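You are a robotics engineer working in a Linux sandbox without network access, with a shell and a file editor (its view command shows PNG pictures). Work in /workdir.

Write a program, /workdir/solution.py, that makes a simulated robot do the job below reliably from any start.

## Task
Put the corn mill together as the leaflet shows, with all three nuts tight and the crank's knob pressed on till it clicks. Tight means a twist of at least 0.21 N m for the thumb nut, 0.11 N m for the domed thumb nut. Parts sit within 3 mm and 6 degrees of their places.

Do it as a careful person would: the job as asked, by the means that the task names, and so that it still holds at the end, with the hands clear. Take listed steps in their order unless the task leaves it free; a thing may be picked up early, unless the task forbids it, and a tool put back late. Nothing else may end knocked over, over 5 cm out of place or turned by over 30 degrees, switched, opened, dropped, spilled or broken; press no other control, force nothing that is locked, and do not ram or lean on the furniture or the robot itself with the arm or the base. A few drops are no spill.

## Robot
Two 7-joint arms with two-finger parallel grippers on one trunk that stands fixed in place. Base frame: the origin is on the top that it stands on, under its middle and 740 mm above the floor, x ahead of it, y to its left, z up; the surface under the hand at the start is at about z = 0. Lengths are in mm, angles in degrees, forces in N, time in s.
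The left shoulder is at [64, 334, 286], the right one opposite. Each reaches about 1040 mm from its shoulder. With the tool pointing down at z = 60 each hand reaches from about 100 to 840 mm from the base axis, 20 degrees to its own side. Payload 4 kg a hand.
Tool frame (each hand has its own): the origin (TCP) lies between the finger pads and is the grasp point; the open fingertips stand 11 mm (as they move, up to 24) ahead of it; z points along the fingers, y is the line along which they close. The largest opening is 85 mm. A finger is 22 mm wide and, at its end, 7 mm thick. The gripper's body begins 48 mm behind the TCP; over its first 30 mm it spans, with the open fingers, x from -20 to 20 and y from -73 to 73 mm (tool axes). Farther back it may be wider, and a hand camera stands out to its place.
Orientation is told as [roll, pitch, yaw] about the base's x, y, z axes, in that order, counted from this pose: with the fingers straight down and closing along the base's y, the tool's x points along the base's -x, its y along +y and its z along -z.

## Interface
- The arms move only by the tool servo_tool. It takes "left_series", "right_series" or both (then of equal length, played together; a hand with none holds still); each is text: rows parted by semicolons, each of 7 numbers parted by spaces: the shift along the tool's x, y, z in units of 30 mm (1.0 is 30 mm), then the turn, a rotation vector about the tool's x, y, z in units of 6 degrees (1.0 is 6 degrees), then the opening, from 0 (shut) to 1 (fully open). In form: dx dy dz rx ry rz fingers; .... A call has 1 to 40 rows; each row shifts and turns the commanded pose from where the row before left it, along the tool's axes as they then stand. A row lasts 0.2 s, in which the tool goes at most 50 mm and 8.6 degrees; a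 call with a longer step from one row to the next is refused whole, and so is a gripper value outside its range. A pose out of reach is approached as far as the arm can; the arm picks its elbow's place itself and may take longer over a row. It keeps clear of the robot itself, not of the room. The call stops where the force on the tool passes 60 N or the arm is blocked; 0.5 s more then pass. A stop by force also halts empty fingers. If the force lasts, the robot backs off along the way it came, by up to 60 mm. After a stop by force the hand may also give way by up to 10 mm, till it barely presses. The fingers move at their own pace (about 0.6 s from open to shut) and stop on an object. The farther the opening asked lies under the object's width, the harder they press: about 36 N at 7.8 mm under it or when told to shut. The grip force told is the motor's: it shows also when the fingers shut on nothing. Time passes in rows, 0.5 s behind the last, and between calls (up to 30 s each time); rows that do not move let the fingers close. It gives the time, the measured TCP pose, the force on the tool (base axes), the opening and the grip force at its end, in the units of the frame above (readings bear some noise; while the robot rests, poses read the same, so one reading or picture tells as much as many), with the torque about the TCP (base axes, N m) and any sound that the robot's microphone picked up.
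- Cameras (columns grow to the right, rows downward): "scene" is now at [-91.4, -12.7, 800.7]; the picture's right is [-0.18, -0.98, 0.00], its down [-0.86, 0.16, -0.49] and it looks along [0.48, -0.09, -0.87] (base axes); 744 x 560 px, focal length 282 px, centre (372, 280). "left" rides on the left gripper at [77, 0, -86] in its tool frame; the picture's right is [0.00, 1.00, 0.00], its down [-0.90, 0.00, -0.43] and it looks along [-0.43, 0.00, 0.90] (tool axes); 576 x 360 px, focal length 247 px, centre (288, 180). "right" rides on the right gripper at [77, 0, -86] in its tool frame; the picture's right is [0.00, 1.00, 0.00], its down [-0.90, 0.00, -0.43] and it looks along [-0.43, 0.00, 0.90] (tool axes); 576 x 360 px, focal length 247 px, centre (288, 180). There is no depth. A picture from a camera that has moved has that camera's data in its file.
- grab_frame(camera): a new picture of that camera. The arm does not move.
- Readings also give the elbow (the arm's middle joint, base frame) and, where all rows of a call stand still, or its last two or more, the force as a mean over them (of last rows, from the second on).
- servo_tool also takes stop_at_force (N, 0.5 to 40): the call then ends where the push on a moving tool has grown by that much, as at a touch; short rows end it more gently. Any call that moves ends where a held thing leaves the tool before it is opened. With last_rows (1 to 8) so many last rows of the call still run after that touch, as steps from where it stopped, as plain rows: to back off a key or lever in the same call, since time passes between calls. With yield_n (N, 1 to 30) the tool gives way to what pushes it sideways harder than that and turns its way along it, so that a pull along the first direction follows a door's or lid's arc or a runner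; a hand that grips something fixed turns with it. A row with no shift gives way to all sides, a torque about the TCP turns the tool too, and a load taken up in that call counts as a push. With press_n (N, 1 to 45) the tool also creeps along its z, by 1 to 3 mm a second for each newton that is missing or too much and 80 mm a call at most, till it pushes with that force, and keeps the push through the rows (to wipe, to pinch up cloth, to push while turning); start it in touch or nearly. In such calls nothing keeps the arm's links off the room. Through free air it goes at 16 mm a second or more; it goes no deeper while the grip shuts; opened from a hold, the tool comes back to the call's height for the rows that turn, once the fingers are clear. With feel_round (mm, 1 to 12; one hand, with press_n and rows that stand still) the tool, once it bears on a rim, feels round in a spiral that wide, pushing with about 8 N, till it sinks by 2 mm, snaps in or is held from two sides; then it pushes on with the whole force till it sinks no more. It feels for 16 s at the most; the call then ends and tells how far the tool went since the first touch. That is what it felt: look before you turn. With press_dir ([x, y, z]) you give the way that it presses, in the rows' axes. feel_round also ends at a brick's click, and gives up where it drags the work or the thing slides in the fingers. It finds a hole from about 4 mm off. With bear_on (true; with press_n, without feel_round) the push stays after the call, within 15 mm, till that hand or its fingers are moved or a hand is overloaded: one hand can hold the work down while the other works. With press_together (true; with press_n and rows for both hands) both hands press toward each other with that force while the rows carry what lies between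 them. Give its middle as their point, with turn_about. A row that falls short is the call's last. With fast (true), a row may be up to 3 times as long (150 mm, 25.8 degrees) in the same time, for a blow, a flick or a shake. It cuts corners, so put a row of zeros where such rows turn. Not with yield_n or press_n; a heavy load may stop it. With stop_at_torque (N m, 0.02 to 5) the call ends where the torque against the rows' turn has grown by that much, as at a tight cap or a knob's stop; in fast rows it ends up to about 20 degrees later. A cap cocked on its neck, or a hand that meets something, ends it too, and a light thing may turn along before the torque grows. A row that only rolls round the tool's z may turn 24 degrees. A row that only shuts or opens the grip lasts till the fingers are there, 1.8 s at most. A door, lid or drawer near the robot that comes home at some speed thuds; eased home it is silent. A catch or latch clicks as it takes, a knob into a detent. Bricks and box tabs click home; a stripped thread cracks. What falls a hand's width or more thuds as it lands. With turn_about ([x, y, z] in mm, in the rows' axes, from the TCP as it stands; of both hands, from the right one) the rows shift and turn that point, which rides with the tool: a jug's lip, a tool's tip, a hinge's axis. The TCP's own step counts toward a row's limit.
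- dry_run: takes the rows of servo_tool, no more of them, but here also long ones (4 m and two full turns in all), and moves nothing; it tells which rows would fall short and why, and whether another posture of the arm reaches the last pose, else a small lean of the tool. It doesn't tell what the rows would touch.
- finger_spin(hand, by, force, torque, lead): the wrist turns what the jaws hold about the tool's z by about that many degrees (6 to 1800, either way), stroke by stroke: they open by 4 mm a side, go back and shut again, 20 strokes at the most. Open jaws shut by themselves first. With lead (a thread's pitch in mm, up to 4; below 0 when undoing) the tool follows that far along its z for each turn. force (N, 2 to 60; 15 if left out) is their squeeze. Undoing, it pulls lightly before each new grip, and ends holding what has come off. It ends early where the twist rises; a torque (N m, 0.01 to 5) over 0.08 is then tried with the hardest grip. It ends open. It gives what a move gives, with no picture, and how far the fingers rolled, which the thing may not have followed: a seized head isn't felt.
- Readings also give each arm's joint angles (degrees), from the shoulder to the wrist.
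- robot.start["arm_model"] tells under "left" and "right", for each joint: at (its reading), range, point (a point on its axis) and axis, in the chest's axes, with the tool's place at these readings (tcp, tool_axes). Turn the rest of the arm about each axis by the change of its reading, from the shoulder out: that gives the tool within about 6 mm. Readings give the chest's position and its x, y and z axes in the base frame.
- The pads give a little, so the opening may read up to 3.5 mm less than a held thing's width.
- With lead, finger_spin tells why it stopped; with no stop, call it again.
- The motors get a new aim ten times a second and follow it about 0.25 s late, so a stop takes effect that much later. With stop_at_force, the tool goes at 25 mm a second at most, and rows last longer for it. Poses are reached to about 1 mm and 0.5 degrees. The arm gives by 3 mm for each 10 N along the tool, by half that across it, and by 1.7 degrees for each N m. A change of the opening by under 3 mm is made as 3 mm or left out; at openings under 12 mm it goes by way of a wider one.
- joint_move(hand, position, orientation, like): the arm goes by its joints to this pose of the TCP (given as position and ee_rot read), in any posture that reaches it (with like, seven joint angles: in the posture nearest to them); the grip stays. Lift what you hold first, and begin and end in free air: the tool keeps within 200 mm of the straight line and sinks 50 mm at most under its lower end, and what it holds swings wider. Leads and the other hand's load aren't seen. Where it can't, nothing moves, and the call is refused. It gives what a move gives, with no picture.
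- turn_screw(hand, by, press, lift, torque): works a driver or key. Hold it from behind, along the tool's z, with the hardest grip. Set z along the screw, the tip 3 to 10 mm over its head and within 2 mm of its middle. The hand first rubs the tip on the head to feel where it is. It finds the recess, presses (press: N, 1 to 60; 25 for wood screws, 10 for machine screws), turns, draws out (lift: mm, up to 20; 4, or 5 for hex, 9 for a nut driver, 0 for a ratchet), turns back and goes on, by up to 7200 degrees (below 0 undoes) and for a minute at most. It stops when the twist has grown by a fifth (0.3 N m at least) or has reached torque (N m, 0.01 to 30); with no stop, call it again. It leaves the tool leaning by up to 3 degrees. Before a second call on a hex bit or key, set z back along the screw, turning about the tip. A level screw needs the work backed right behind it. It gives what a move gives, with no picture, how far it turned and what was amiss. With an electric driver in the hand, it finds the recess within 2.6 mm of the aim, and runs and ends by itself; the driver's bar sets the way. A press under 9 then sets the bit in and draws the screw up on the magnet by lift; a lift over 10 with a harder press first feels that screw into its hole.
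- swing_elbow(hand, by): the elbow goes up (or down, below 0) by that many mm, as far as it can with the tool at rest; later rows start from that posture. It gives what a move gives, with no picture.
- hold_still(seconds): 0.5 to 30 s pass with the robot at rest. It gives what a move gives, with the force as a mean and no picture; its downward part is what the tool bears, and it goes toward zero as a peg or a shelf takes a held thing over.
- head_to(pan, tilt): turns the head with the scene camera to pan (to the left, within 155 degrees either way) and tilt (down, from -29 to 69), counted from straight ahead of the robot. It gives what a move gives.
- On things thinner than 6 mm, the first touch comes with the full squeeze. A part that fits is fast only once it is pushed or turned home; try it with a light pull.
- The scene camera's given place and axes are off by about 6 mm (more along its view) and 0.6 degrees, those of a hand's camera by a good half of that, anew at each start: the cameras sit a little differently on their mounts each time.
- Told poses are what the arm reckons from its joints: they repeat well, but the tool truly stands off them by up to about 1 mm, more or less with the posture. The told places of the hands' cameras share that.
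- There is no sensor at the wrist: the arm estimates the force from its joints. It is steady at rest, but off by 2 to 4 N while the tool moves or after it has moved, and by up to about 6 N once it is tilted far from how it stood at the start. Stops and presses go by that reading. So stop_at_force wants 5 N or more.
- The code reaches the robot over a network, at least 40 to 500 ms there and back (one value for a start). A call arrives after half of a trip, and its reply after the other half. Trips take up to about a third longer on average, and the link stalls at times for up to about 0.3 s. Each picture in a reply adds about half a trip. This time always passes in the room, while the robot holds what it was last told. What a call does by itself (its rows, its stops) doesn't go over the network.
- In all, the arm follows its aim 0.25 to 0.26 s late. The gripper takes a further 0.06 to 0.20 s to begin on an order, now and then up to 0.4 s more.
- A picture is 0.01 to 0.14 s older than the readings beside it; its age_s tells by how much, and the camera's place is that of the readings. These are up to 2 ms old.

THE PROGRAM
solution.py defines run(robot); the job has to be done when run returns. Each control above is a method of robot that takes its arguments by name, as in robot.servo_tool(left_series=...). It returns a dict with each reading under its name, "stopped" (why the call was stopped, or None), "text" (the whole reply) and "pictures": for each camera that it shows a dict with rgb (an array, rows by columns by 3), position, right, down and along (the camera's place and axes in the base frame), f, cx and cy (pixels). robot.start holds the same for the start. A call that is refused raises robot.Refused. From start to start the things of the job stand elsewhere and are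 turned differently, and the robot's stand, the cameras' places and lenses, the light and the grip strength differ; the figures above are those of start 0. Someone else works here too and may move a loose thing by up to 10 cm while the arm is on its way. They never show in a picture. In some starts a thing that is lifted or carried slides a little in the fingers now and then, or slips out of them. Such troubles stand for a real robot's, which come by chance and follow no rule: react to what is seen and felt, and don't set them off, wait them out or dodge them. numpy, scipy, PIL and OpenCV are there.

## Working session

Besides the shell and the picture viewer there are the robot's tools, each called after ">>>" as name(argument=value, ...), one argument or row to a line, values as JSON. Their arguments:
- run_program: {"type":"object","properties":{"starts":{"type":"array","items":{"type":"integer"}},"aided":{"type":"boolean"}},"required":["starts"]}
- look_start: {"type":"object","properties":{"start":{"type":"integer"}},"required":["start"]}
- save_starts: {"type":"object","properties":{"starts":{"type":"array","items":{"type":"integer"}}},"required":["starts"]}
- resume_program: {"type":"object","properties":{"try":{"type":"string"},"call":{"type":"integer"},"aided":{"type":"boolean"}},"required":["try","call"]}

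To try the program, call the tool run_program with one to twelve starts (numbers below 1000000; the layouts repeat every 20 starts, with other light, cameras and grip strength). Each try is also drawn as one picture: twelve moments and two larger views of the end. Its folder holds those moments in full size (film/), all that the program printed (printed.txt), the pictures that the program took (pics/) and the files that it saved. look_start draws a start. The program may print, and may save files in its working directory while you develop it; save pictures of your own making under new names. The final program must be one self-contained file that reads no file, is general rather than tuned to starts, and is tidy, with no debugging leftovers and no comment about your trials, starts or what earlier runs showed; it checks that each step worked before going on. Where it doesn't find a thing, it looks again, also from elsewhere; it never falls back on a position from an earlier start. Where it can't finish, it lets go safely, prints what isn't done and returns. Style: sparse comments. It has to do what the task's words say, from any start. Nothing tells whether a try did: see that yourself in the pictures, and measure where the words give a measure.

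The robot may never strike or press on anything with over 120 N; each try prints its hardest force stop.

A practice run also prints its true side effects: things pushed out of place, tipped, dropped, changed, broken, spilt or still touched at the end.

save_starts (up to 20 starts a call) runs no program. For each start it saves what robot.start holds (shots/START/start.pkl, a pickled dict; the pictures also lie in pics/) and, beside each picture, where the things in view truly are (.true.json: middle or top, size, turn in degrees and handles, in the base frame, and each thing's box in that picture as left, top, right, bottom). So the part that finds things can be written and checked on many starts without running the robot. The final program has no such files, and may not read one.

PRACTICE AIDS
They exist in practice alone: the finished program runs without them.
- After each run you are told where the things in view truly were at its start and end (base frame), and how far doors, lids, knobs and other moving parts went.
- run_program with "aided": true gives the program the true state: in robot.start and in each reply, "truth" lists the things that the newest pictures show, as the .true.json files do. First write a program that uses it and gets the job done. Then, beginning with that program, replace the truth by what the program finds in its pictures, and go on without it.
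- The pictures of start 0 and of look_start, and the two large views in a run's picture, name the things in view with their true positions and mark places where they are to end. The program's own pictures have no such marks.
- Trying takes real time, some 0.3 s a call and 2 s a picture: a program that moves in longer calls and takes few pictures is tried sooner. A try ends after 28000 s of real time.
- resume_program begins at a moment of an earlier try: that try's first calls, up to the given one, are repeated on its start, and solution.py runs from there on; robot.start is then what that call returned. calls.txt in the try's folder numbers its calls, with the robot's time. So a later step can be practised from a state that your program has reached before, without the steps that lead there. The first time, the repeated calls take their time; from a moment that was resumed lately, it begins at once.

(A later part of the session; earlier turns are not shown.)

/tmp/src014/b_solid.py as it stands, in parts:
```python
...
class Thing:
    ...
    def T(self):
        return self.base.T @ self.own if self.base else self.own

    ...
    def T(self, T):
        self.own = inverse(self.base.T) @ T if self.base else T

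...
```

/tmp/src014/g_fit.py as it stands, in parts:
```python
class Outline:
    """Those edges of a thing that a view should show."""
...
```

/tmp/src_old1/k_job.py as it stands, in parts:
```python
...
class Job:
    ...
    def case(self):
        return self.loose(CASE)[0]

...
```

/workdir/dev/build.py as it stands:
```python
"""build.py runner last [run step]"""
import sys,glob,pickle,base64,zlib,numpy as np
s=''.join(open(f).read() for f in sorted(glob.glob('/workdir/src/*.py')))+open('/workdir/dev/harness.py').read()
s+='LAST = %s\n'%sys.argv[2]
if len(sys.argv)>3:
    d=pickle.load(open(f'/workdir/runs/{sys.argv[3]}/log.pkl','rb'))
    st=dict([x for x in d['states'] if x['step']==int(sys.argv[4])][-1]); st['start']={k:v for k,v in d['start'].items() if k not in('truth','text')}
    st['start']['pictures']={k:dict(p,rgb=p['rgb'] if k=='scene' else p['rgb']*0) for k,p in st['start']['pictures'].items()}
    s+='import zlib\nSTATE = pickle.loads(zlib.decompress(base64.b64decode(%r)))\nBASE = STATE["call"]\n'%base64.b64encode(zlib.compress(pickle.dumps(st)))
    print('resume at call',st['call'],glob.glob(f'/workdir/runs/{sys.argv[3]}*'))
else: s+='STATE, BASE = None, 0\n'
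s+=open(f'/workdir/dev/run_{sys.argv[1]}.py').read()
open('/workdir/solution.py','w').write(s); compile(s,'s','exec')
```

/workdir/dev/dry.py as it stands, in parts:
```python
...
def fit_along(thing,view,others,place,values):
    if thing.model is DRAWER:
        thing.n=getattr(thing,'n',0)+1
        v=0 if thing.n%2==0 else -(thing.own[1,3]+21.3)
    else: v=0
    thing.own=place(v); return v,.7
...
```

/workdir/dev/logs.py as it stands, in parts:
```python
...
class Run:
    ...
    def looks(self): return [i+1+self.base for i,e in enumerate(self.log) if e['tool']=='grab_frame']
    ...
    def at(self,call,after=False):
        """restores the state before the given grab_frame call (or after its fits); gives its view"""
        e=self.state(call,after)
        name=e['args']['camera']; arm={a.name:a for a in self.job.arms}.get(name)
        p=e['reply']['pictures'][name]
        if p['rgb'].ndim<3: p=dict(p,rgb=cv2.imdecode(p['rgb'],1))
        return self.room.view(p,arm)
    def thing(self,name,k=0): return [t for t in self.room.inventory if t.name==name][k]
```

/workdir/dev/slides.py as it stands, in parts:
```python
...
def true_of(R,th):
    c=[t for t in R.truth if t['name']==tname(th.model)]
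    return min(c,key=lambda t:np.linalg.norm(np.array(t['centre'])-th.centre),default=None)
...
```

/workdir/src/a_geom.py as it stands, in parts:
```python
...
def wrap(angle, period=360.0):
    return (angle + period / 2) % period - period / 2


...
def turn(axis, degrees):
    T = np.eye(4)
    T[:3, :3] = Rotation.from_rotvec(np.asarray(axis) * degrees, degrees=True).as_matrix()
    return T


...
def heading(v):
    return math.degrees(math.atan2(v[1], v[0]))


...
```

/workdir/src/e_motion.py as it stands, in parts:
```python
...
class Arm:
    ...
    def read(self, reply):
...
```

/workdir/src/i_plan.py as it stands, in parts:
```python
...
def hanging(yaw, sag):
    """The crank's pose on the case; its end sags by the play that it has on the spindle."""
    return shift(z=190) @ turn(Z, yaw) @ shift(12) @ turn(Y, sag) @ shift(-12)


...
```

```bash
cd /workdir && cat src/f_view.py src/g_fit.py src/h_find.py
```

```text
# ---------------------------------------------------------------- pictures

def sureness(contrast):
    squared = np.maximum(contrast, 0) ** 2
    return squared / (squared + 0.014 ** 2)


class View:
    """A picture with its camera. Spheres (centres, radii) stand for the arms where they block the sight."""
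    DIRECTIONS, SCALE = circle(1, 0, np.pi / 12)[:12, :2], 50000

    def __init__(self, picture):
        self.rgb, self.spheres, self.masks = picture['rgb'], None, None
        self.f, self.centre = picture['f'], np.array([picture['cx'], picture['cy']]) - 0.5
        axes = np.array([picture['right'], picture['down'], picture['along']]).T
        self.T = pose(Rotation.from_matrix(axes).as_matrix(), picture['position'])
        self.size = np.array(self.rgb.shape[1::-1])

    @property
    def eye(self):
        return self.T[:3, 3]

    def shows(self, points, things=(), border=4):
        pixels = self.project(points)
        shown = np.all((pixels > border) & (pixels < self.size - 1 - border), 1) & ((points - self.eye) @ self.T[:3, 2] > 20)
        for some in np.array_split(np.flatnonzero(shown), len(points) // 2000 + 1) if self.spheres else ():
            centres, radii, rays = self.spheres[0] - self.eye, self.spheres[1], points[some] - self.eye
            towards = unit(rays) @ centres.T
            along = np.clip(towards, 0, np.linalg.norm(rays, axis=1)[:, None])
            shown[some] = np.all(np.sum(centres ** 2, 1) + along * (along - 2 * towards) > radii ** 2, 1)
        for thing in things:
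            shown[shown] = ~thing.hides(points[shown], self.eye, -1.0)
        return shown

    def soft(self, blur):
        return cv2.GaussianBlur(self.rgb.astype(np.float32), (0, 0), blur)

    def unblocked(self, things, z):
        """For every third pixel, whether its sight reaches that level."""
        ground = self.on_level(self.pixels()[::3, ::3], z)
        return self.shows(ground.reshape(-1, 3), things, -1).reshape(ground.shape[:2])

    def full_size(self, picture):
        return cv2.resize(picture.astype(np.float32), tuple(self.size.tolist()))

    def contrast(self):
        """Relative contrast across each of the directions, in units of 1 / SCALE."""
        soft, log = self.soft(0.7), np.log(self.soft(0.9) + 15)
        tint = (log[..., 0] + log[..., 2]) / 2 - log[..., 1]
        tint = 0.45 * np.tanh((tint - np.percentile(tint, 25)) / 0.15)  # steel differs from the table only by this
        light = (cv2.GaussianBlur(soft.mean(2), (0, 0), 5)[..., None] + 30) * 3 ** 0.5
        gx, gy = [np.dstack([cv2.Sobel(soft, -1, *d) / light, cv2.Sobel(tint, -1, *d)]) / 8 for d in ((1, 0), (0, 1))]
        xx, xy, yy = [np.sum(a * b, 2) for a, b in ((gx, gx), (gx, gy), (gy, gy))]
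        across = [np.sqrt(np.abs(xx * c * c + 2 * xy * c * s + yy * s * s)) for c, s in self.DIRECTIONS.tolist()]
        return np.array([np.clip((a - 0.8 * across[i - 6]) * self.SCALE, 0, 65535) for i, a in enumerate(across)], np.uint16)

    def ridges(self):
        """How surely a sharp edge lies at each pixel (0 to 255), for each direction."""
        ridges = []
        for counts, direction in zip(self.contrast, self.DIRECTIONS):
            contrast = counts.astype(np.float32) / self.SCALE
            near, far = [[cv2.warpAffine(contrast, np.c_[np.eye(2), s * by * direction], contrast.shape[::-1])
                          for s in (-1, 1)] for by in (1, 3)]
            ridge = sureness(contrast - np.minimum(*far)) * (contrast >= np.maximum(*near))
            ridges.append((255 * np.maximum(ridge, 0.6 * cv2.dilate(ridge, np.ones((3, 3))))).astype(np.uint8))
        return np.array(ridges)

    def direction(self, normals):
        count = len(self.DIRECTIONS)
        return np.rint(np.arctan2(normals[..., 1], normals[..., 0]) / np.pi * count).astype(int) % count

    def project(self, points):
        p = (points - self.T[:3, 3]) @ self.T[:3, :3]
        return self.centre + self.f * p[..., :2] / np.maximum(p[..., 2:], 1.0)

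    def on_level(self, pixels, z=0.0):
        rays = np.concatenate([(pixels - self.centre) / self.f, np.ones_like(pixels[..., :1])], -1) @ self.T[:3, :3].T
        return self.T[:3, 3] + rays * ((z - self.T[2, 3]) / np.minimum(rays[..., 2], -1e-3))[..., None]

    def pixels(self):
        return np.stack(np.meshgrid(np.arange(self.size[0]), np.arange(self.size[1])), -1).astype(float)


def find_table(view):
    """The table's frame: x towards the back wall, -y towards the side wall."""
    log = np.log(view.soft(1.5) + 4)
    over_red, over_both = log[..., 1] - log[..., 0], log[..., 1] - (log[..., 0] + log[..., 2]) / 2
    ground = view.on_level(view.pixels())
    ahead = (np.abs(ground[..., 0] - 250) < 200) & (np.abs(ground[..., 1]) < 300)
    green = (over_both > 0.6 * np.median(over_both[ahead])) & (over_red > np.median(over_red[ahead]) - 0.12)
    green &= np.linalg.norm(ground[..., :2], axis=-1) < 1300
    green = cv2.morphologyEx(green.astype(np.uint8), cv2.MORPH_OPEN, np.ones((5, 5)))
    _, labels, stats, _ = cv2.connectedComponentsWithStats(green)
    green = (green > 0) & (stats[labels, cv2.CC_STAT_AREA] > 300)
    middle, sides, angle = cv2.minAreaRect(ground[green][:, :2].astype(np.float32))
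    if np.abs(np.sort(sides) / 2 - Room.HALF).max() > 40:
        return None
    return shift(*middle) @ turn(Z, wrap(angle + 90 * (sides[0] > sides[1]), 180))


class Outline:
    """Those edges of a thing that a view should show."""

    def __init__(self, view, thing, others=(), spacing=2.5, edges=None):
        self.view, self.thing, self.edges, self.share = view, thing, edges, 1.0
        if edges is None:
            eye = apply(inverse(thing.T), view.eye)
            edges = thing.model.edges(eye, spacing * np.linalg.norm(eye - thing.model.middle) / view.f)
            edges = edges[~thing.model.hides(edges[:, :3], eye)]
            self.edges = edges[view.shows(apply(thing.T, edges[:, :3]), [o for o in others if o is not thing])]
            self.share = len(self.edges) / max(len(edges), 1)

    def pixels(self, T=None):
        T = self.thing.T if T is None else T
        return self.view.project(self.edges[:, :3] @ np.swapaxes(T[..., :3, :3], -1, -2) + T[..., None, :3, 3])

    def normals(self, T=None):
        T = self.thing.T if T is None else T
        along = self.view.project(apply(T, self.edges[:, :3] + 0.1 * self.edges[:, 3:])) - self.pixels(T)
        return unit(along[:, ::-1] * [1, -1])

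    def match(self, reach):
        """For each point the picture's nearest clear edge: its pixel, the normal, and how sure it is."""
        pixels, normals, (width, height) = self.pixels(), self.normals(), self.view.size
        offsets = np.arange(-round(4 * reach) - 6, round(4 * reach) + 7) / 2
        probes = np.clip(pixels[:, None] + offsets[:, None] * normals[:, None], 1, [width - 2, height - 2])
        probes[..., 1] += self.view.direction(normals)[:, None] * height
        c = cv2.remap(self.view.contrast.reshape(-1, width), probes.astype(np.float32), None, cv2.INTER_CUBIC) / View.SCALE
        before, here, after = c[:, 5:-7], c[:, 6:-6], c[:, 7:-5]
        sure = sureness(here - np.minimum(c[:, :-12], c[:, 12:])) * ((here > before) & (here >= after))
        peaks = offsets[6:-6] + 0.25 * (after - before) / np.maximum(2 * here - before - after, 1e-6)
        best = np.arange(len(c)), np.argmax(sure * np.abs(here) ** 0.25 * np.exp(-0.5 * (offsets[6:-6] / reach) ** 2), 1)
        return pixels + np.clip(peaks[best], -2 * reach, 2 * reach)[:, None] * normals, normals, sure[best]

    def score(self):
        """The share of the edges that the picture bears out."""
        if len(self.edges) < 8:
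            return 0.0
        targets, _, sure = self.match(1.0)
        return float(np.mean(sure * np.exp(-np.sum((targets - self.pixels()) ** 2, 1) / (2 * 0.7 ** 2))))

    def rough_scores(self, T, shifts):
        """Scores of the pose T under many small shifts."""
        poses = np.tile(T, (len(shifts), 1, 1))
        poses[:, :3, 3] += shifts
        u, v = np.clip(np.rint(self.pixels(poses)).astype(int), 0, self.view.size - 1).transpose(2, 0, 1)
        return self.view.ridges[self.view.direction(self.normals(T)), v, u].mean(1) / 255


def adjust(outlines, place, spread, reaches=(2.5, 1.5, 1.0, 0.7)):
    """Finds the numbers, of the given spread about 0, with which place() lays the outlines on the pictures."""
    outlines, spread = [o for o in outlines if len(o.edges)], np.asarray(spread, float)
    x = np.zeros(len(spread))
    for reach in reaches if outlines else ():
        place(x)
        targets, normals, sure = map(np.concatenate, zip(*[o.match(reach) for o in outlines]))

        def misses(values):
            place(values)
            return np.sum((np.vstack([o.pixels() for o in outlines]) - targets) * normals, 1)
        miss = misses(x)
        J = np.stack([(misses(x + step) - miss) * 100 for step in np.eye(len(x)) / 100], 1)
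        step = np.zeros(len(x))
        for _ in range(4):
            weighted = J.T * sure / (1 + ((miss + J @ step) / (0.6 * reach)) ** 2)
            step = -np.linalg.solve(weighted @ J + np.diag(spread ** -2.0), weighted @ miss + x / spread ** 2)
        x += step
    place(x)
    return x


def twist(values):
    """A shift and a turn from six numbers."""
    return shift(*values[:3]) @ turn(values[3:], 1)


def pad_edges():
    """The edges of the wide open finger pads that their camera sees, in the tool frame."""
    far, near, face, seam, back, root, tip = -9.9, 9.6, 42.25, 45.05, 50.35, -24.9, 9.9
    lines = np.array([[(far, face, root), (far, face, tip)], [(far, face, tip), (near, face, tip)],
                      [(near, face, tip), (near, back, tip)], [(near, seam, root), (near, seam, tip)],
                      [(near, back, root), (near, back, tip)], [(near, seam, root), (near, back, root)]])
    return np.vstack([segment(0.85 * a + 0.15 * b, 0.15 * a + 0.85 * b, 1.0)
                      for side in (-1, 1) for a, b in lines * [1, side, 1]])


def calibrate(arm, views):
    """Finds how the camera sits on the hand from its own open fingers; tells how well they fit."""
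    outlines = [Outline(view, Thing(MAST, view.tool), edges=pad_edges()) for view in views]
    told, across = arm.camera, np.arange(-10, 10.1, 0.5)
    shifts = np.array(list(itertools.product(across, across, range(-18, 19, 2))))

    def place(values):
        arm.camera = told @ twist(values + rough)
        for view in views:
            view.T = view.tool @ arm.camera
    rough = np.zeros(6)
    place(rough)
    rough[:3] = shifts[np.argmax(sum(o.rough_scores(o.thing.T, -shifts @ o.view.T[:3, :3].T) for o in outlines))]
    adjust(outlines, place, [3, 3, 5, 0.2, 0.2, 0.3], (2, 1.5, 1, 1, 0.7))
    return np.mean([o.score() for o in outlines])


# ---------------------------------------------------------------- finding things

# Log red and log blue over green, counted from the table's: the two ends of a look's range, and its width.
LOOKS = {'grey': ((0.11, 0.08), (0.15, 0.13), 0.06), 'cream': ((0.10, 0.06), (0.18, -0.08), 0.06),
         'wood': ((0.22, -0.14), (0.50, -0.60), 0.08), 'brass': ((0.10, -0.08), (0.40, -1.00), 0.10),
         'brown': ((0.28, 0.00), (0.70, -0.35), 0.12), 'red': ((0.25, -0.02), (1.70, -0.08), 0.08)}
CELL = 2.0


def colour_masks(view, room):
    """For each look, how well each pixel has it (0 to 255)."""
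    log = np.log(view.soft(0.8) + 8)
    chroma, free = log[..., [0, 2]] - log[..., [1]], view.unblocked([room.mast], 0.0)
    table = chroma[::3, ::3][free & (room.edge_distance(view.on_level(view.pixels()[::3, ::3])) > 0)]
    if len(table) < 100:
        return {look: np.zeros(chroma.shape[:2], np.uint8) for look in LOOKS}
    chroma -= np.median(table[table.sum(1) < np.percentile(table.sum(1), 15) + 0.12], 0)
    foreign, masks = np.clip(np.linalg.norm(chroma, axis=-1) / 0.05 - 1, 0, 1), {}
    for look, (a, b, width) in LOOKS.items():
        way = np.subtract(b, a)
        off = chroma - a - np.clip((chroma - a) @ way / (way @ way), 0, 1)[..., None] * way
        masks[look] = np.exp(-0.5 * np.sum(off ** 2, -1) / width ** 2) * foreign
    masks['grey'] = np.maximum(masks['grey'], view.rgb.min(2) > 235)
    return {look: (255 * mask * view.full_size(free)).astype(np.uint8) for look, mask in masks.items()}


@functools.cache
def top_view(model, tilt):
    """The pose of a thing that rests at this tilt, the height of its top, and templates of that top by yaw."""
    rest = turn(Y, tilt) @ shift(*-model.middle)
    rest = raised(rest, -apply(rest, model.hull)[:, 2].min()) if tilt else shift(*-model.middle[:2])
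    n = math.ceil((np.linalg.norm(apply(rest, model.hull)[:, :2], axis=1).max() + 10) / CELL)
    ticks, levels = np.arange(-n, n + 1) * CELL, np.arange(1.0, apply(rest, model.hull)[:, 2].max(), 1.5)
    heights = np.zeros((len(ticks), len(ticks)))
    for z in levels:
        points = apply(inverse(rest), np.stack(np.meshgrid(ticks, ticks, [z]), -1)[:, :, 0])
        heights[np.any([s.distance(points) < 0.5 for s in model.solids if s.look == model.look], 0)] = z
    top = (heights > 0).astype(np.float32)
    rim = cv2.dilate(top, np.ones((9, 9))) - cv2.dilate(top, np.ones((3, 3)))
    if model.look == 'grey' and tilt in (0, 180):  # steel mirrors the table, except on top
        top *= heights > np.percentile(heights[heights > 0], 80) - 3
    template = top / top.sum() - 0.7 * rim / rim.sum()
    period = (model.period or 1) if tilt in (0, 180) else 360
    yaws = np.linspace(0, period, math.ceil(period / min(20, 1000 / model.radius)), endpoint=False)
    turned = [cv2.warpAffine(template, cv2.getRotationMatrix2D((n, n), -yaw, 1), template.shape) for yaw in yaws]
    return rest, np.percentile(heights[top > 0], [50, 90]).mean(), dict(zip(yaws, turned))


def guesses(view, room, model, tilt, count):
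    """Poses at which the picture has a patch of the thing's colour and shape."""
    rest, level, templates = top_view(model, tilt)
    view.masks = view.masks or colour_masks(view, room)
    xs, ys = [np.arange(max(-half, at - 480), min(half, at + 480), CELL)
              for half, at in zip(room.HALF + 40, apply(inverse(room.table), view.eye))]
    points = apply(room.table, np.stack(np.meshgrid(xs, ys, [level]), -1)[:, :, 0])
    plan = cv2.remap(view.masks[model.look], view.project(points).astype(np.float32), None, cv2.INTER_LINEAR) / np.float32(255)
    best, yaws, found = np.zeros_like(plan), np.zeros_like(plan), []
    for yaw, template in templates.items():
        answer = cv2.filter2D(plan, -1, template, borderType=cv2.BORDER_CONSTANT)
        yaws[answer > best], best = yaw, np.maximum(best, answer)
    for _ in range(count):
        i, j = np.unravel_index(best.argmax(), best.shape)
        if best[i, j] < 0.2:
            break
        found.append(shift(*points[i, j, :2]) @ turn(Z, yaws[i, j] + heading(room.table[:, 0])) @ rest)
        cv2.circle(best, (int(j), int(i)), round(model.radius / CELL / 2) + 4, 0, -1)
    return found


def spun(thing, degrees):
    """The thing's pose, turned about the upright through its middle."""
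    return shift(*thing.centre) @ turn(Z, degrees) @ shift(*-thing.centre) @ thing.T


def has_yaw(thing):
    return bool(thing.model.period) or abs(thing.T[2, 2]) < 0.9


def seek(thing, views, others, reach, turns=(0,)):
    """Slides and turns the thing on its level to where its edges lie best on the pictures'."""
    best, others = (-1.0, thing.T), [other for other in others if other is not thing]
    for T in [spun(thing, angle) for angle in turns]:
        trial = Thing(thing.model, T)
        outlines = [Outline(view, trial, others, 3 + thing.model.radius / 20) for view in views]
        outlines = [o for o in outlines if len(o.edges) > 4]
        if outlines:
            step = 1.2 * min(np.linalg.norm(o.view.eye - trial.centre) / o.view.f for o in outlines)
            ticks = np.arange(-math.ceil(reach / step), math.ceil(reach / step) + 1) * step
            shifts = np.stack(np.meshgrid(ticks, ticks, [0]), -1).reshape(-1, 3)
            scores = sum(o.rough_scores(T, shifts) * o.share for o in outlines) / (sum(o.share for o in outlines) + 0.1)
            if scores.max() > best[0]:
                best = scores.max(), shift(*shifts[scores.argmax()]) @ T
    thing.T = best[1]


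def settle(thing, views, others, spread=3.0):
    """Fits the thing's place on its level; tells how well the pictures bear it out, and how much of it they show."""
    start, centre = thing.T, thing.centre

    def place(values):
        thing.T = shift(*centre) @ twist([values[0], values[1], 0, 0, 0, values[2]]) @ shift(*-centre) @ start
    outlines = [Outline(view, thing, others) for view in views]
    turning = min(4, 30 * spread / thing.model.radius) if has_yaw(thing) else 1e-3
    adjust(outlines, place, [spread, spread, turning], (2, 1.3, 1, 0.7))
    return support(outlines)


def support(outlines):
    shares = np.array([o.share for o in outlines])
    return float(shares @ [o.score() for o in outlines] / max(shares.sum(), 1e-6)), float(shares.max(initial=0))


def flips(thing):
    """Turns about the upright that leave the thing's patch of colour much the same."""
    if not has_yaw(thing) or thing.model.period in (90, 180) and abs(thing.T[2, 2]) > 0.9:
        return (0,)
    return (0, 90, 180, 270) if thing.model is DRAWER else (0, 180)


def sightings(view, room, model, tilt, count, others):
    """Things of this shape that the picture may show."""
    found = []
    for T in guesses(view, room, model, tilt, count):
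        guess = Thing(model, T)
        if any(other.distance(guess.centre[None])[0] < -2 for other in others):
            continue
        for flip in flips(guess):
            thing = Thing(model, spun(guess, flip))
            turns = np.arange(-2, 3) * min(8, 300 / model.radius) if has_yaw(thing) else (0,)
            seek(thing, [view], others, 7 + 0.13 * model.radius, turns)
            score, share = settle(thing, [view], others)
            if score > 0.28 and share > 0.3 and room.edge_distance(thing.centre) > 0:
                found.append(thing)
    return found


def evidence(thing, views, known):
    """How well the views bear the thing out, counting no edge that lies on a known thing."""
    weight = total = 0.0
    for view in views:
        outline = Outline(view, thing, known)
        count = len(outline.edges)
        if count:
            behind = view.on_level(outline.pixels(), 1.0)
            for other in known:
                bare = ~other.hides(behind, view.eye, -1.5)
                outline.edges, behind = outline.edges[bare], behind[bare]
            worth = (outline.share * len(outline.edges) / count * 400 / np.linalg.norm(view.eye - thing.centre)) ** 2
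            weight, total = weight + worth, total + worth * outline.score()
    return total / (weight + 0.15)


def overlap(thing, other):
    near = np.linalg.norm(thing.centre - other.centre) < thing.model.radius + other.model.radius
    return near and other.distance(thing.hull).min() < -1.5


def showing(thing, views):
    return [view for view in views if np.linalg.norm(view.eye - thing.centre) < 500 + 2 * thing.model.radius
            and view.shows(thing.hull[::9]).mean() > 0.2]


def identify(candidates, views, known, wanted):
    """Picks the candidates that the views bear out best, as many of each kind as are wanted; also gives the runners-up."""
    distinct, found, wanted = [], [], list(wanted)
    for thing in candidates:
        if not any(thing.model is other.model and same_place(thing, other) for other in distinct):
            settle(thing, showing(thing, views), known)
            distinct.append(thing)
    while True:
        scores = {thing: evidence(thing, showing(thing, views), known + found) for thing in distinct
                  if thing.model in wanted and not any(overlap(thing, other) for other in known + found)}
        distinct = sorted(scores, key=lambda thing: 0.04 * (thing.T[2, 2] < -0.5) - scores[thing])
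        if not distinct or scores[distinct[0]] < 0.38:
            return found, distinct[:2]
        note('found', distinct[0].name, scores[distinct[0]], distinct[0].centre, distinct[0].T[2, 2], [(round(float(scores[t]), 2), t.name, round(np.linalg.norm(t.centre - distinct[0].centre))) for t in distinct[1:3]])
        found.append(distinct.pop(0))
        wanted.remove(found[-1].model)


def same_place(thing, other):
    return thing.distance(other.hull).max() < 1.5 and (
        np.abs(thing.T - other.T)[:3, 0 if thing.model.period == 360 else 2].max() < 0.1)


def refit(thing, view, others, spread=3.0):
    """Fits the thing near where it was last seen; tells the score and how much of it the view shows."""
    start = thing.T
    kept = settle(thing, [view], others, spread), thing.T
    thing.T = start
    seek(thing, [view], others, 7, np.arange(-2, 3) * min(4, 120 / thing.model.radius) if has_yaw(thing) else (0,))
    support_ = settle(thing, [view], others)
    if support_[0] < kept[0][0] + 0.08:
        support_, thing.T = kept
    return support_


def fit_along(thing, view, others, place, values):
    """Fits a thing that has one way to move, place(value) being its pose on its base; gives the value and the score."""
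    def rough(value):
        thing.own = place(value)
        outline = Outline(view, thing, others, 3.0)
        return outline.rough_scores(thing.T, np.zeros((1, 3)))[0] * min(1, 4 * outline.share) if len(outline.edges) else 0

    def put(more):
        thing.own = place(start + more[0])
    start = max(values, key=rough)
    put([0])
    outlines = [Outline(view, thing, others)]
    return start + adjust(outlines, put, [1.0], (2, 1.3, 1, 0.7))[0], support(outlines)[0]


def fit_in_hand(load, view):
    """Notes how far the load has slid down between the fingers, if it plainly has."""
    start, down, kept = load.own, unit(-load.base.T[2, :3] * [1, 0, 1]), Outline(view, load).score()
    by, score = fit_along(load, view, (), lambda by: shift(*by * down) @ start, np.arange(0, 16, 0.7))
    note('in hand', load.name, kept, by, score)
    if by < 2.5 or score < max(kept + 0.1, 0.4):
        load.own = start


def shows_label(view, case, others):
    """Whether the pale label lies where the case's front has it; None if the picture cannot tell."""
    patch = np.array(list(itertools.product(range(55, 92, 4), [-61], range(22, 40, 4))))
    greens = []
    for points in apply(case.T, patch), apply(case.T, patch * [-1, 1, 1]), apply(case.T, patch * [1, 1, 0.5] + 48 * Z):
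        u, v = np.rint(view.project(points[view.shows(points, others)])).astype(int).T
        colour = np.log(view.rgb[v, u] + 8.0)
        greens.append(np.median(colour[:, 1] - colour[:, 0]) if len(u) > 8 else np.nan)
    note('label', np.array(greens))
    return None if np.isnan(greens[0] - np.fmin(*greens[1:])) else bool(greens[0] - np.fmin(*greens[1:]) > 0.17)


def find_leaflet(view, room):
    """The pose of the leaflet, a light sheet full of print that stands on the table; None if there is none."""
    light = np.log(view.soft(0.7).min(2) + 8)
    sheet = cv2.morphologyEx(light, cv2.MORPH_CLOSE, np.ones((9, 9)))
    free = view.full_size(view.unblocked([room.mast], 100.0))
    printed = np.minimum(cv2.blur(np.minimum(sheet - light, 0.3) * free, (11, 11)), 0.1)
    grid = np.array(list(itertools.product(np.linspace(-1, 1, 8), [0], np.linspace(-1, 1, 6))))
    border = np.abs(grid).max(1) == 1

    def best(places, yaw, margin):
        face = turn(Z, yaw) @ LEANING @ shift(z=148.5)
        inner, outer = [view.project(places[:, None] + apply(face, grid * [210 + by, 0, 148.5 + by])) for by in (-margin, margin)]
        inner, outer = [tuple(np.clip(np.rint(p).astype(int), 0, view.size - 1).T[::-1]) for p in (inner, outer)]
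        step = np.clip(sheet[inner] - sheet[outer], -0.15, 0.15) * free[inner] * free[outer]
        scores = (step[border].mean(0) + printed[inner].mean(0)) * (unit(places - view.eye) @ face[:3, 1] > 0.3)
        return scores.max(), places[scores.argmax()].tolist(), yaw
    places = apply(room.table, list(itertools.product(range(-400, 401, 20), range(-600, 601, 20), [0])))
    rough = sorted(best(places, yaw, 25) for yaw in range(0, 360, 10))[-2:]
    around = np.array(list(itertools.product(range(-40, 41, 4), range(-40, 41, 4), [0])))
    score, place, yaw = max(best(place + around, yaw + by, 6) for _, place, yaw in rough for by in range(-12, 13))
    note('leaflet', score)
    return shift(*place) @ turn(Z, yaw) if score > 0.1 else None
```

```bash
sleep 240; cat /tmp/dryA.txt /tmp/dryB.txt
```

```text
0 [] 82s 69 4310 <set aside hopper [520.3 389.7   0. ]> hoppe:l0/1 drawe:r0/8 ring :l0/1 spind:l15/8 cone :l30/11 hoppe:l30/11 sleev:l0/1 sleev:l0/3 bridg:r0/2 bush:r30/15 <set aside thumb nut [213.1 102.7   0. ]> thumb:r45/22 thumb:r0/2 <set aside thumb nut [ 478.6 -380.5    0. ]> thumb:r15/9 thumb:r0/1 setti:r45/18 <crank yaw 0> crank:l-15/10 <fork left 21.2 45> domed:r0/8 <set aside knob [191.1 102.7   0. ]> knob:l-83/33 knob:r0/3
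5 [] 72s 73 4830 drawe:r0/6 ring :l0/1 spind:l30/13 cone :l30/11 hoppe:l30/11 sleev:l0/4 sleev:l15/7 bridg:r0/3 bush:r15/7 thumb:r0/3 thumb:l0/6 setti:r15/7 <crank yaw 0> crank:r0/6 <fork left 31.6 45> <set aside domed nut [ 383.  -257.1    0. ]> domed:r45/19 domed:r0/4 <set aside knob [ 360.9 -279.1   12.5]> knob:l83/39 <set aside knob [ 383.1 -279.1    0. ]> knob:r-45/10 knob:r0/4
13 [] 73s 75 5295 drawe:l0/2 ring :l0/3 spind:r0/13 cone :r30/11 hoppe:l30/11 sleev:r0/1 sleev:r0/1 bridg:r0/2 bush:r0/1 thumb:l0/8 thumb:r0/1 setti:r15/9 <crank yaw 0> crank:l-15/8 <fork right 24.2 45> <set aside domed nut [281.6  96.9   0. ]> domed:r0/3 domed:l0/4 <set aside knob [ 259.5 -343.1   12.5]> knob:l83/44 <set aside knob [281.6 118.9   0. ]> knob:r-35/11 knob:r0/1
8 [] 74s 79 5127 <set aside hopper [ 568.1 -340.3    0. ]> hoppe:r0/1 <set aside domed nut [216.7 -53.5   0. ]> domed:l0/4 drawe:r0/10 ring :l0/1 spind:l15/8 cone :l30/11 hoppe:r30/11 sleev:l0/2 sleev:l0/1 bridg:r-30/52 bush:r0/3 thumb:r0/1 thumb:l0/1 setti:l0/2 <crank yaw 0> crank:l0/1 <fork right 21.2 45> domed:l0/1 <set aside knob [ 370.4 -185.9    0. ]> knob:l45/14 knob:l0/1
14 [] 72s 72 5163 <set aside knob [ 115.5 -147.3    0. ]> knob:r35/21 drawe:l0/3 ring :l0/1 spind:l15/8 cone :l30/12 hoppe:r30/11 sleev:l0/1 sleev:l0/4 bridg:l-45/70 bush:r30/13 thumb:r0/3 <set aside thumb nut [ 379.4 -433.4    0. ]> thumb:r15/9 thumb:r0/3 setti:r0/1 <crank yaw 0> crank:r15/10 <fork right 20.3 45> <set aside domed nut [247.7 116.6   0. ]> domed:r0/2 domed:l0/9 knob:l0/12
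3 [] 78s 73 5143 <set aside bush [ 168.9 -116.6    0. ]> bush:l0/1 drawe:r0/11 ring :l30/12 spind:l0/1 cone :l30/11 hoppe:l30/11 sleev:l0/1 sleev:l0/3 bridg:r0/1 bush:l0/6 thumb:l0/13 thumb:r0/1 setti:l-15/6 <crank yaw 0> crank:l0/4 <fork right 21.0 72> <set aside domed nut [ 454.1 -250.3    0. ]> domed:r0/1 domed:l0/8 <set aside knob [ 212.7 -160.9    0. ]> knob:l-83/25 knob:l0/7
```

```bash
cd /workdir && cat dev/logs.py dev/t_crank.py dev/fake.py dev/lib.py dev/tl.py; python -m pyflakes --version; cat /tmp/dryA.txt /tmp/dryB.txt | cut -c1-60; free -m
```

```text
exec(open('/workdir/dev/data.py').read())
exec(open('/workdir/dev/harness.py').read()); BASE=0
import os
def load_calls(dir,d):
    if 'log' in d: return d['log']
    log=[]
    with open(dir+'/calls.pkl','rb') as f:
        while True:
            try: log.append(pickle.load(f))
            except (EOFError,pickle.UnpicklingError): return log
class Run:
    def __init__(self,name):
        self.dir=sorted(glob.glob(f'/workdir/runs/{name}*'))[0]
        self.d=pickle.load(open(self.dir+'/log.pkl','rb')); self.log=load_calls(self.dir,self.d)
        self.base=self.d['state']['call'] if self.d.get('state') else 0
        r=Fake(); r.start=self.d['start']; self.job=Job(r); self.room=self.job.room
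    def looks(self): return [i+1+self.base for i,e in enumerate(self.log) if e['tool']=='grab_frame']
    def state(self,call,after=False):
        i=call-1-self.base; e=self.log[i]
        now=next((x['reply'] for x in self.log[i::-1] if 'left_position' in x['reply']),self.d['now'])
        st=(self.log[min(i+1,len(self.log)-1)] if after else e).get('state') or [s for s in self.d['states'] if s['call']<=call or s is self.d['states'][0]][-1]
        restore(self.job,st,now); self.truth=e['reply'].get('truth') or []
        return e
    def at(self,call,after=False):
        """restores the state before the given grab_frame call (or after its fits); gives its view"""
        e=self.state(call,after)
        name=e['args']['camera']; arm={a.name:a for a in self.job.arms}.get(name)
        p=e['reply']['pictures'][name]
        if p['rgb'].ndim<3: p=dict(p,rgb=cv2.imdecode(p['rgb'],1))
        return self.room.view(p,arm)
    def thing(self,name,k=0): return [t for t in self.room.inventory if t.name==name][k]
exec(open('/workdir/dev/slides.py').read().split("if __name__")[0])
ims=[]
for name,calls in (('014_start1',(393,426,445,464)),('014_start7',(450,487,520,538)),('014_start0',(463,514,563,583))):
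    R=Run(name)
    for c in calls:
        v=R.at(c,True); cr=R.thing('crank'); t=true_of(R,cr); case=R.job.case
        cr.base=case; cr.own=shift(z=190)@turn(Z,t['yaw']-heading(case.T[:,0]))@shift(12)@turn(Y,t['tilt'])@shift(-12)
        o=Outline(v,cr,R.room.things)
        px=v.project(cr.hull); ims.append(label(overlay(v,[o] if len(o.edges) else [],(px.min(0)-8,px.max(0)+8),size=400),'%s %d %.2f sh %.2f'%(name[4:],c,o.score(),o.share)))
tile(ims,4)
"""A kinematic stand-in for the robot, to catch plain errors before a real try."""
exec(open('/workdir/dev/data.py').read())
class Sim:
    class Refused(Exception): pass
    def __init__(self,s):
        self.start,self.truth=shot(s); self.now={k:v for k,v in self.start.items() if k!='pictures'}; self.t=0
        self.chain={n:Chain(self.start['arm_model'][n],np.array(self.start['chest position'])) for n in('left','right')}
    def T(self,n): return pose(Rotation.from_euler('xyz',self.now[n+'_ee_rot'],degrees=True).as_matrix()@FINGERS_DOWN,self.now[n+'_position'])
    def set(self,n,T,q):
        self.now[n+'_position']=T[:3,3]; self.now[n+'_ee_rot']=Rotation.from_matrix(T[:3,:3]@FINGERS_DOWN).as_euler('xyz',degrees=True); self.now[n+'_joint angles']=q
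    def reply(self): return dict(self.now,stopped=None,text='')
    def joint_move(self,hand,position,orientation,like):
        self.set(hand,pose(Rotation.from_euler('xyz',orientation,degrees=True).as_matrix()@FINGERS_DOWN,position),like); return self.reply()
    def hold_still(self,seconds): return self.reply()
    def servo_tool(self,**k):
        for n in('left','right'):
            for row in k.get(n+'_series','').split(';'):
                if row:
                    v=np.array(row.split(),float); T=self.T(n)@shift(*v[:3]*30)@turn(v[3:6],6)
                    self.set(n,T,self.chain[n].refine(T,self.now[n+'_joint angles'])); self.now[n+'_finger_gap']=v[6]*FULL_GAP
        return self.reply()
    def grab_frame(self,camera): return dict(pictures=self.start['pictures'])
import glob,pickle,json,sys,time
import numpy as np
np.set_printoptions(precision=2,suppress=True,linewidth=170)
for f in sorted(glob.glob('/workdir/src/*.py')):
    exec(compile(open(f).read(),f,'exec'))
def shot(s):
    st=pickle.load(open(f'/workdir/shots/{s}/start.pkl','rb'))
    tr={}
    for c in ('scene','left','right'):
        j=json.load(open(f'/workdir/shots/{s}/pics/000_{c}.true.json'))
        for t in (j['things'] if isinstance(j,dict) else j): tr[(t['name'],tuple(t['centre']))]=t
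    return st,list(tr.values())
def note(*a): print(*[round(float(x),2) if isinstance(x,(float,np.floating)) else x for x in a])
exec(open('/workdir/dev/logs.py').read())
R=Run(sys.argv[1]); a,b=int(sys.argv[2]),int(sys.argv[3]); names=sys.argv[4:]; last=None
for i,e in enumerate(R.log):
    if a<=i+1+R.base<=b:
        s=' '.join('%s%s y%d t%d %s'%(t['name'][:9],[int(x) for x in t['centre']],t['yaw'],t['tilt'],[int(x) for x in t['foot_top_z']]) for t in e['reply'].get('truth') or [] if any(t['name']==n.replace('_',' ') for n in names))
        if s!=last and s: print(i+1+R.base,e['tool'][:6],s)
        last=s or last
0 [] 82s 69 4310 <set aside hopper [520.3 389.7   0. ]> hopp
5 [] 72s 73 4830 drawe:r0/6 ring :l0/1 spind:l30/13 cone :l3
13 [] 73s 75 5295 drawe:l0/2 ring :l0/3 spind:r0/13 cone :r3
8 [] 74s 79 5127 <set aside hopper [ 568.1 -340.3    0. ]> h
14 [] 72s 72 5163 <set aside knob [ 115.5 -147.3    0. ]> kn
3 [] 78s 73 5143 <set aside bush [ 168.9 -116.6    0. ]> bus
               total        used        free      shared  buff/cache   available
Mem:            3984         558        3177          13         474        3425
Swap:              0           0           0
python3.13: No module named pyflakes
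```

```bash
cd /workdir && cat dev/slides.py | head -12; cat > dev/t_spot.py <<'EOF'
exec(open('/workdir/dev/slides.py').read().split("if __name__")[0])
for name,lo in (('014_start1',385),('014_start7',445),('014_start0',460)):
    R=Run(name)
    for c in [c for c in R.looks() if c>lo][:14]:
        v=R.at(c,True); cr=R.thing('crank'); t=true_of(R,cr); case=R.job.case
        if not t or t['centre'][2]<150 or cr.base is not case: continue
        yaw=wrap(t['yaw']-heading(case.T[:,0])); sag=7 if t['tilt']>4.5 else 2.5
        out=[]
        for off in (0,5,40):
            cr.own=start=hanging(yaw+off,sag); o=Outline(v,cr,R.room.things); kept=o.score()
            t0=time.time()
            by,score=fit_along(cr,v,R.room.things,lambda by:turn(Z,by)@start,np.arange(-180,180,1.5))
            out.append('off %d kept %.2f sh %.2f err %.1f score %.2f'%(off,kept,o.share,by+off,score))
        print(name,c,'tilt',t['tilt'],'d %.0f'%np.linalg.norm(v.eye-cr.centre),' | '.join(out),'%.1fs'%(time.time()-t0),flush=True)
EOF
export OMP_NUM_THREADS=1 OPENBLAS_NUM_THREADS=1; timeout 400 python dev/t_spot.py
```

```text
"""True pose of held things in the tool frame, call by call; prints changes."""
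exec(open('/workdir/dev/logs.py').read())
INV={v:k for k,v in NAMES.items()}
def tname(m): return next((k for k,v in NAMES.items() if globals()[v] is m),None)
def true_of(R,th):
    c=[t for t in R.truth if t['name']==tname(th.model)]
    return min(c,key=lambda t:np.linalg.norm(np.array(t['centre'])-th.centre),default=None)
def box_centre(th): return apply(th.T,(th.model.hull.min(0)+th.model.hull.max(0))/2)
if __name__=='__main__':
  for name in sys.argv[1:]:
    R=Run(name); last={}
    for c in range(R.base+1,R.base+len(R.log)):
014_start1 393 tilt 7 d 185 off 0 kept 0.53 sh 0.94 err -0.6 score 0.58 | off 5 kept 0.32 sh 0.95 err -0.5 score 0.62 | off 40 kept 0.21 sh 0.95 err -0.5 score 0.59 3.9s
014_start1 397 tilt 7 d 498 off 0 kept 0.00 sh 0.00 err -180.0 score 0.00 | off 5 kept 0.00 sh 0.00 err -175.0 score 0.00 | off 40 kept 0.00 sh 0.00 err -140.0 score 0.00 3.2s
014_start1 399 tilt 7 d 507 off 0 kept 0.00 sh 0.00 err -180.0 score 0.00 | off 5 kept 0.00 sh 0.00 err -175.0 score 0.00 | off 40 kept 0.00 sh 0.00 err -140.0 score 0.00 2.6s
014_start1 403 tilt 7 d 511 off 0 kept 0.00 sh 0.00 err -180.0 score 0.00 | off 5 kept 0.00 sh 0.00 err -175.0 score 0.00 | off 40 kept 0.00 sh 0.00 err -140.0 score 0.00 1.5s
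014_start1 407 tilt 7 d 330 off 0 kept 0.00 sh 0.00 err -180.0 score 0.00 | off 5 kept 0.00 sh 0.00 err -175.0 score 0.00 | off 40 kept 0.00 sh 0.00 err -140.0 score 0.00 3.1s
014_start1 415 tilt 7 d 242 off 0 kept 0.00 sh 0.00 err -180.0 score 0.00 | off 5 kept 0.00 sh 0.00 err -175.0 score 0.00 | off 40 kept 0.00 sh 0.00 err -140.0 score 0.00 3.1s
014_start1 417 tilt 7 d 253 off 0 kept 0.00 sh 0.00 err -180.0 score 0.00 | off 5 kept 0.00 sh 0.00 err -175.0 score 0.00 | off 40 kept 0.00 sh 0.00 err -140.0 score 0.00 2.9s
014_start1 421 tilt 7 d 261 off 0 kept 0.00 sh 0.00 err -180.0 score 0.00 | off 5 kept 0.00 sh 0.00 err -175.0 score 0.00 | off 40 kept 0.00 sh 0.00 err -140.0 score 0.00 2.5s
014_start1 426 tilt 7 d 172 off 0 kept 0.45 sh 0.94 err -0.5 score 0.53 | off 5 kept 0.30 sh 0.93 err -0.5 score 0.52 | off 40 kept 0.20 sh 0.95 err -0.5 score 0.53 4.2s
014_start1 431 tilt 7 d 157 off 0 kept 0.64 sh 0.88 err -0.1 score 0.65 | off 5 kept 0.31 sh 0.90 err -0.1 score 0.65 | off 40 kept 0.18 sh 0.94 err -0.1 score 0.65 5.0s
014_start1 433 tilt 7 d 133 off 0 kept 0.57 sh 0.77 err -0.2 score 0.60 | off 5 kept 0.25 sh 0.80 err -0.3 score 0.59 | off 40 kept 0.14 sh 0.80 err -0.3 score 0.59 4.7s
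014_start1 438 tilt 7 d 157 off 0 kept 0.22 sh 0.21 err 2.2 score 0.48 | off 5 kept 0.30 sh 0.22 err 2.0 score 0.48 | off 40 kept 0.15 sh 0.67 err 2.1 score 0.47 4.3s
014_start1 440 tilt 6 d 153 off 0 kept 0.20 sh 0.19 err 96.0 score 0.41 | off 5 kept 0.26 sh 0.20 err 96.5 score 0.41 | off 40 kept 0.12 sh 0.67 err 95.5 score 0.41 4.0s
014_start7 450 tilt 6 d 190 off 0 kept 0.38 sh 0.91 err 0.8 score 0.53 | off 5 kept 0.29 sh 0.92 err 0.7 score 0.53 | off 40 kept 0.24 sh 0.93 err 0.8 score 0.53 4.3s
014_start7 455 tilt 6 d 464 off 0 kept 0.00 sh 0.00 err -180.0 score 0.00 | off 5 kept 0.00 sh 0.00 err -175.0 score 0.00 | off 40 kept 0.00 sh 0.00 err -140.0 score 0.00 2.8s
014_start7 457 tilt 6 d 471 off 0 kept 0.00 sh 0.00 err -180.0 score 0.00 | off 5 kept 0.00 sh 0.00 err -175.0 score 0.00 | off 40 kept 0.00 sh 0.00 err -140.0 score 0.00 2.9s
014_start7 461 tilt 6 d 476 off 0 kept 0.00 sh 0.00 err -180.0 score 0.00 | off 5 kept 0.00 sh 0.00 err -175.0 score 0.00 | off 40 kept 0.00 sh 0.00 err -140.0 score 0.00 2.7s
014_start7 465 tilt 6 d 284 off 0 kept 0.00 sh 0.00 err -180.0 score 0.00 | off 5 kept 0.00 sh 0.00 err -175.0 score 0.00 | off 40 kept 0.00 sh 0.00 err -140.0 score 0.00 3.4s
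014_start7 474 tilt 6 d 322 off 0 kept 0.00 sh 0.00 err -180.0 score 0.00 | off 5 kept 0.00 sh 0.00 err -175.0 score 0.00 | off 40 kept 0.00 sh 0.00 err -140.0 score 0.00 3.3s
014_start7 476 tilt 6 d 327 off 0 kept 0.00 sh 0.00 err -180.0 score 0.00 | off 5 kept 0.00 sh 0.00 err -175.0 score 0.00 | off 40 kept 0.00 sh 0.00 err -140.0 score 0.00 3.4s
014_start7 480 tilt 6 d 333 off 0 kept 0.00 sh 0.00 err -180.0 score 0.00 | off 5 kept 0.00 sh 0.00 err -175.0 score 0.00 | off 40 kept 0.00 sh 0.00 err -140.0 score 0.00 2.9s
014_start7 487 tilt 6 d 174 off 0 kept 0.29 sh 0.93 err 1.0 score 0.41 | off 5 kept 0.31 sh 0.93 err 0.9 score 0.42 | off 40 kept 0.24 sh 0.94 err 1.0 score 0.41 4.1s
014_start7 492 tilt 6 d 159 off 0 kept 0.38 sh 0.91 err 0.7 score 0.54 | off 5 kept 0.24 sh 0.85 err 0.7 score 0.52 | off 40 kept 0.20 sh 0.93 err 0.7 score 0.52 3.8s
014_start7 494 tilt 6 d 134 off 0 kept 0.20 sh 0.86 err 1.4 score 0.47 | off 5 kept 0.26 sh 0.80 err 1.5 score 0.48 | off 40 kept 0.15 sh 0.84 err 1.4 score 0.47 4.6s
014_start7 499 tilt 7 d 162 off 0 kept 0.50 sh 0.21 err 1.2 score 0.59 | off 5 kept 0.43 sh 0.20 err 1.0 score 0.59 | off 40 kept 0.13 sh 0.72 err 1.0 score 0.59 4.4s
014_start7 505 tilt 5 d 175 off 0 kept 0.28 sh 0.91 err -175.4 score 0.26 | off 5 kept 0.21 sh 0.92 err 0.5 score 0.35 | off 40 kept 0.21 sh 0.92 err 2.0 score 0.31 4.7s
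014_start7 511 tilt 5 d 221 off 0 kept 0.36 sh 0.70 err 1.6 score 0.47 | off 5 kept 0.23 sh 0.72 err 1.7 score 0.47 | off 40 kept 0.11 sh 0.77 err 1.5 score 0.47 4.3s
014_start0 463 tilt 7 d 200 off 0 kept 0.43 sh 0.95 err 0.6 score 0.45 | off 5 kept 0.34 sh 0.95 err 0.6 score 0.45 | off 40 kept 0.29 sh 0.77 err 0.7 score 0.45 3.6s
014_start0 468 tilt 7 d 474 off 0 kept 0.00 sh 0.00 err -180.0 score 0.00 | off 5 kept 0.00 sh 0.00 err -175.0 score 0.00 | off 40 kept 0.00 sh 0.00 err -140.0 score 0.00 3.2s
014_start0 470 tilt 7 d 477 off 0 kept 0.00 sh 0.00 err -180.0 score 0.00 | off 5 kept 0.00 sh 0.00 err -175.0 score 0.00 | off 40 kept 0.00 sh 0.00 err -140.0 score 0.00 2.7s
014_start0 474 tilt 7 d 480 off 0 kept 0.00 sh 0.00 err -180.0 score 0.00 | off 5 kept 0.00 sh 0.00 err -175.0 score 0.00 | off 40 kept 0.00 sh 0.00 err -140.0 score 0.00 2.5s
014_start0 481 tilt 7 d 446 off 0 kept 0.00 sh 0.00 err -180.0 score 0.00 | off 5 kept 0.00 sh 0.00 err -175.0 score 0.00 | off 40 kept 0.00 sh 0.00 err -140.0 score 0.00 3.0s
014_start0 484 tilt 7 d 492 off 0 kept 0.00 sh 0.00 err -180.0 score 0.00 | off 5 kept 0.00 sh 0.00 err -175.0 score 0.00 | off 40 kept 0.00 sh 0.00 err -140.0 score 0.00 3.0s
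014_start0 486 tilt 7 d 505 off 0 kept 0.00 sh 0.00 err -180.0 score 0.00 | off 5 kept 0.00 sh 0.00 err -175.0 score 0.00 | off 40 kept 0.00 sh 0.00 err -140.0 score 0.00 3.1s
014_start0 490 tilt 7 d 509 off 0 kept 0.00 sh 0.00 err -180.0 score 0.00 | off 5 kept 0.00 sh 0.00 err -175.0 score 0.00 | off 40 kept 0.00 sh 0.00 err -140.0 score 0.00 2.9s
014_start0 494 tilt 7 d 260 off 0 kept 0.00 sh 0.00 err -180.0 score 0.00 | off 5 kept 0.00 sh 0.00 err -175.0 score 0.00 | off 40 kept 0.00 sh 0.00 err -140.0 score 0.00 2.9s
014_start0 503 tilt 7 d 280 off 0 kept 0.00 sh 0.00 err -180.0 score 0.00 | off 5 kept 0.00 sh 0.00 err -175.0 score 0.00 | off 40 kept 0.00 sh 0.00 err -140.0 score 0.00 3.4s
014_start0 505 tilt 7 d 287 off 0 kept 0.00 sh 0.00 err -180.0 score 0.00 | off 5 kept 0.00 sh 0.00 err -175.0 score 0.00 | off 40 kept 0.00 sh 0.00 err -140.0 score 0.00 2.5s
```

```bash
cd /workdir && cat /tmp/dryA.txt /tmp/dryB.txt | grep -v '^\(0\|5\|13\|8\|14\|3\) ' ; python dev/build.py dev "range(15)"; pgrep -fa dry.py
```

```text
knob: no grip suits the knob
knob: no grip suits the knob
knob: no grip suits the knob
knob: no grip suits the knob
knob: no grip suits the knob
knob: no grip suits the knob
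knob: no grip suits the knob
knob: no grip suits the knob
18 [] 78s 67 3909 drawe:l0/1 ring :r0/1 spind:l15/9 cone :r30/11 hoppe:l30/11 sleev:l0/6 sleev:l0/1 bridg:r0/2 bush:r45/18 <set aside thumb nut [ 203.2 -191.3    0. ]> thumb:r30/13 thumb:l0/11 thumb:r0/2 setti:r15/9 <crank yaw 0> crank:r0/1 <fork right 22.0 45> domed:l0/1 <TROUBLE no grip suits the knob> <TROUBLE no grip suits the knob> <TROUBLE no grip suits the knob> <TROUBLE no grip suits the knob> <TROUBLE no grip suits the knob> <TROUBLE no grip suits the knob> <TROUBLE no grip suits the knob> <TROUBLE no grip suits the knob> FAILED
2 [] 114s 77 4888 <set aside thumb nut [208.9 -53.2   0. ]> thumb:l0/4 drawe:r20/24 ring :l45/22 spind:l15/8 cone :l30/11 hoppe:r-30/11 sleev:l0/1 sleev:l0/2 bridg:l0/2 bush:r0/4 <set aside thumb nut [ 143.4 -141.6    0. ]> thumb:r45/18 thumb:l0/10 thumb:l0/2 setti:l0/1 <crank yaw 0> crank:l15/8 <fork right 20.9 45> <set aside domed nut [231.1 -97.1   0. ]> domed:r45/19 domed:l0/1 <set aside knob [209.1 -97.2   0. ]> knob:r-45/18 knob:l0/2
4 [] 82s 73 4364 <set aside hopper [ 534.  -436.7    0. ]> hoppe:r0/1 drawe:l20/17 ring :l0/1 spind:l30/14 cone :l30/11 hoppe:r30/11 sleev:l0/1 sleev:l0/3 bridg:r0/1 bush:l0/8 thumb:l0/2 thumb:l0/2 setti:r15/9 <crank yaw 0> crank:l0/1 <fork right 24.1 45> domed:l0/12 <set aside knob [ 402.2 -348.4    0. ]> knob:l-35/11 knob:r0/3
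6 [] 98s 68 4673 drawe:r0/10 ring :r0/6 spind:l0/7 cone :l30/11 hoppe:r-30/10 sleev:l0/1 sleev:l0/1 bridg:r0/2 bush:l0/3 thumb:l0/1 thumb:r0/1 setti:l0/1 <crank yaw 0> crank:l15/30 <fork right 20.9 45> domed:l0/6 <set aside knob [ 361.9 -179.7    0. ]> knob:r-65/28 knob:l0/1
10 [] 110s 66 4132 drawe:r0/6 ring :l15/10 spind:l15/9 cone :l30/11 hoppe:l30/11 sleev:l0/1 sleev:l0/4 bridg:r15/6 bush:r0/1 thumb:r0/3 thumb:r0/2 setti:r45/18 <crank yaw 0> crank:l-15/16 <fork right 32.3 45> <set aside domed nut [ 366.  -307.9    0. ]> domed:r0/1 domed:l0/11 <set aside knob [ 278.  -307.1    0. ]> knob:r-35/11 knob:l0/11
11 [] 116s 75 5138 drawe:r0/4 ring :l0/1 spind:l30/15 cone :r30/11 hoppe:l30/11 sleev:l0/1 sleev:r0/1 bridg:r0/1 bush:l0/1 thumb:l0/1 <set aside thumb nut [ 182.6 -145.1    0. ]> thumb:r30/16 thumb:l0/8 setti:r45/18 <crank yaw 0> crank:r0/6 <fork right 20.3 72> domed:l0/18 <set aside knob [ 337.5 -253.8    0. ]> knob:l55/17 knob:l0/1
```

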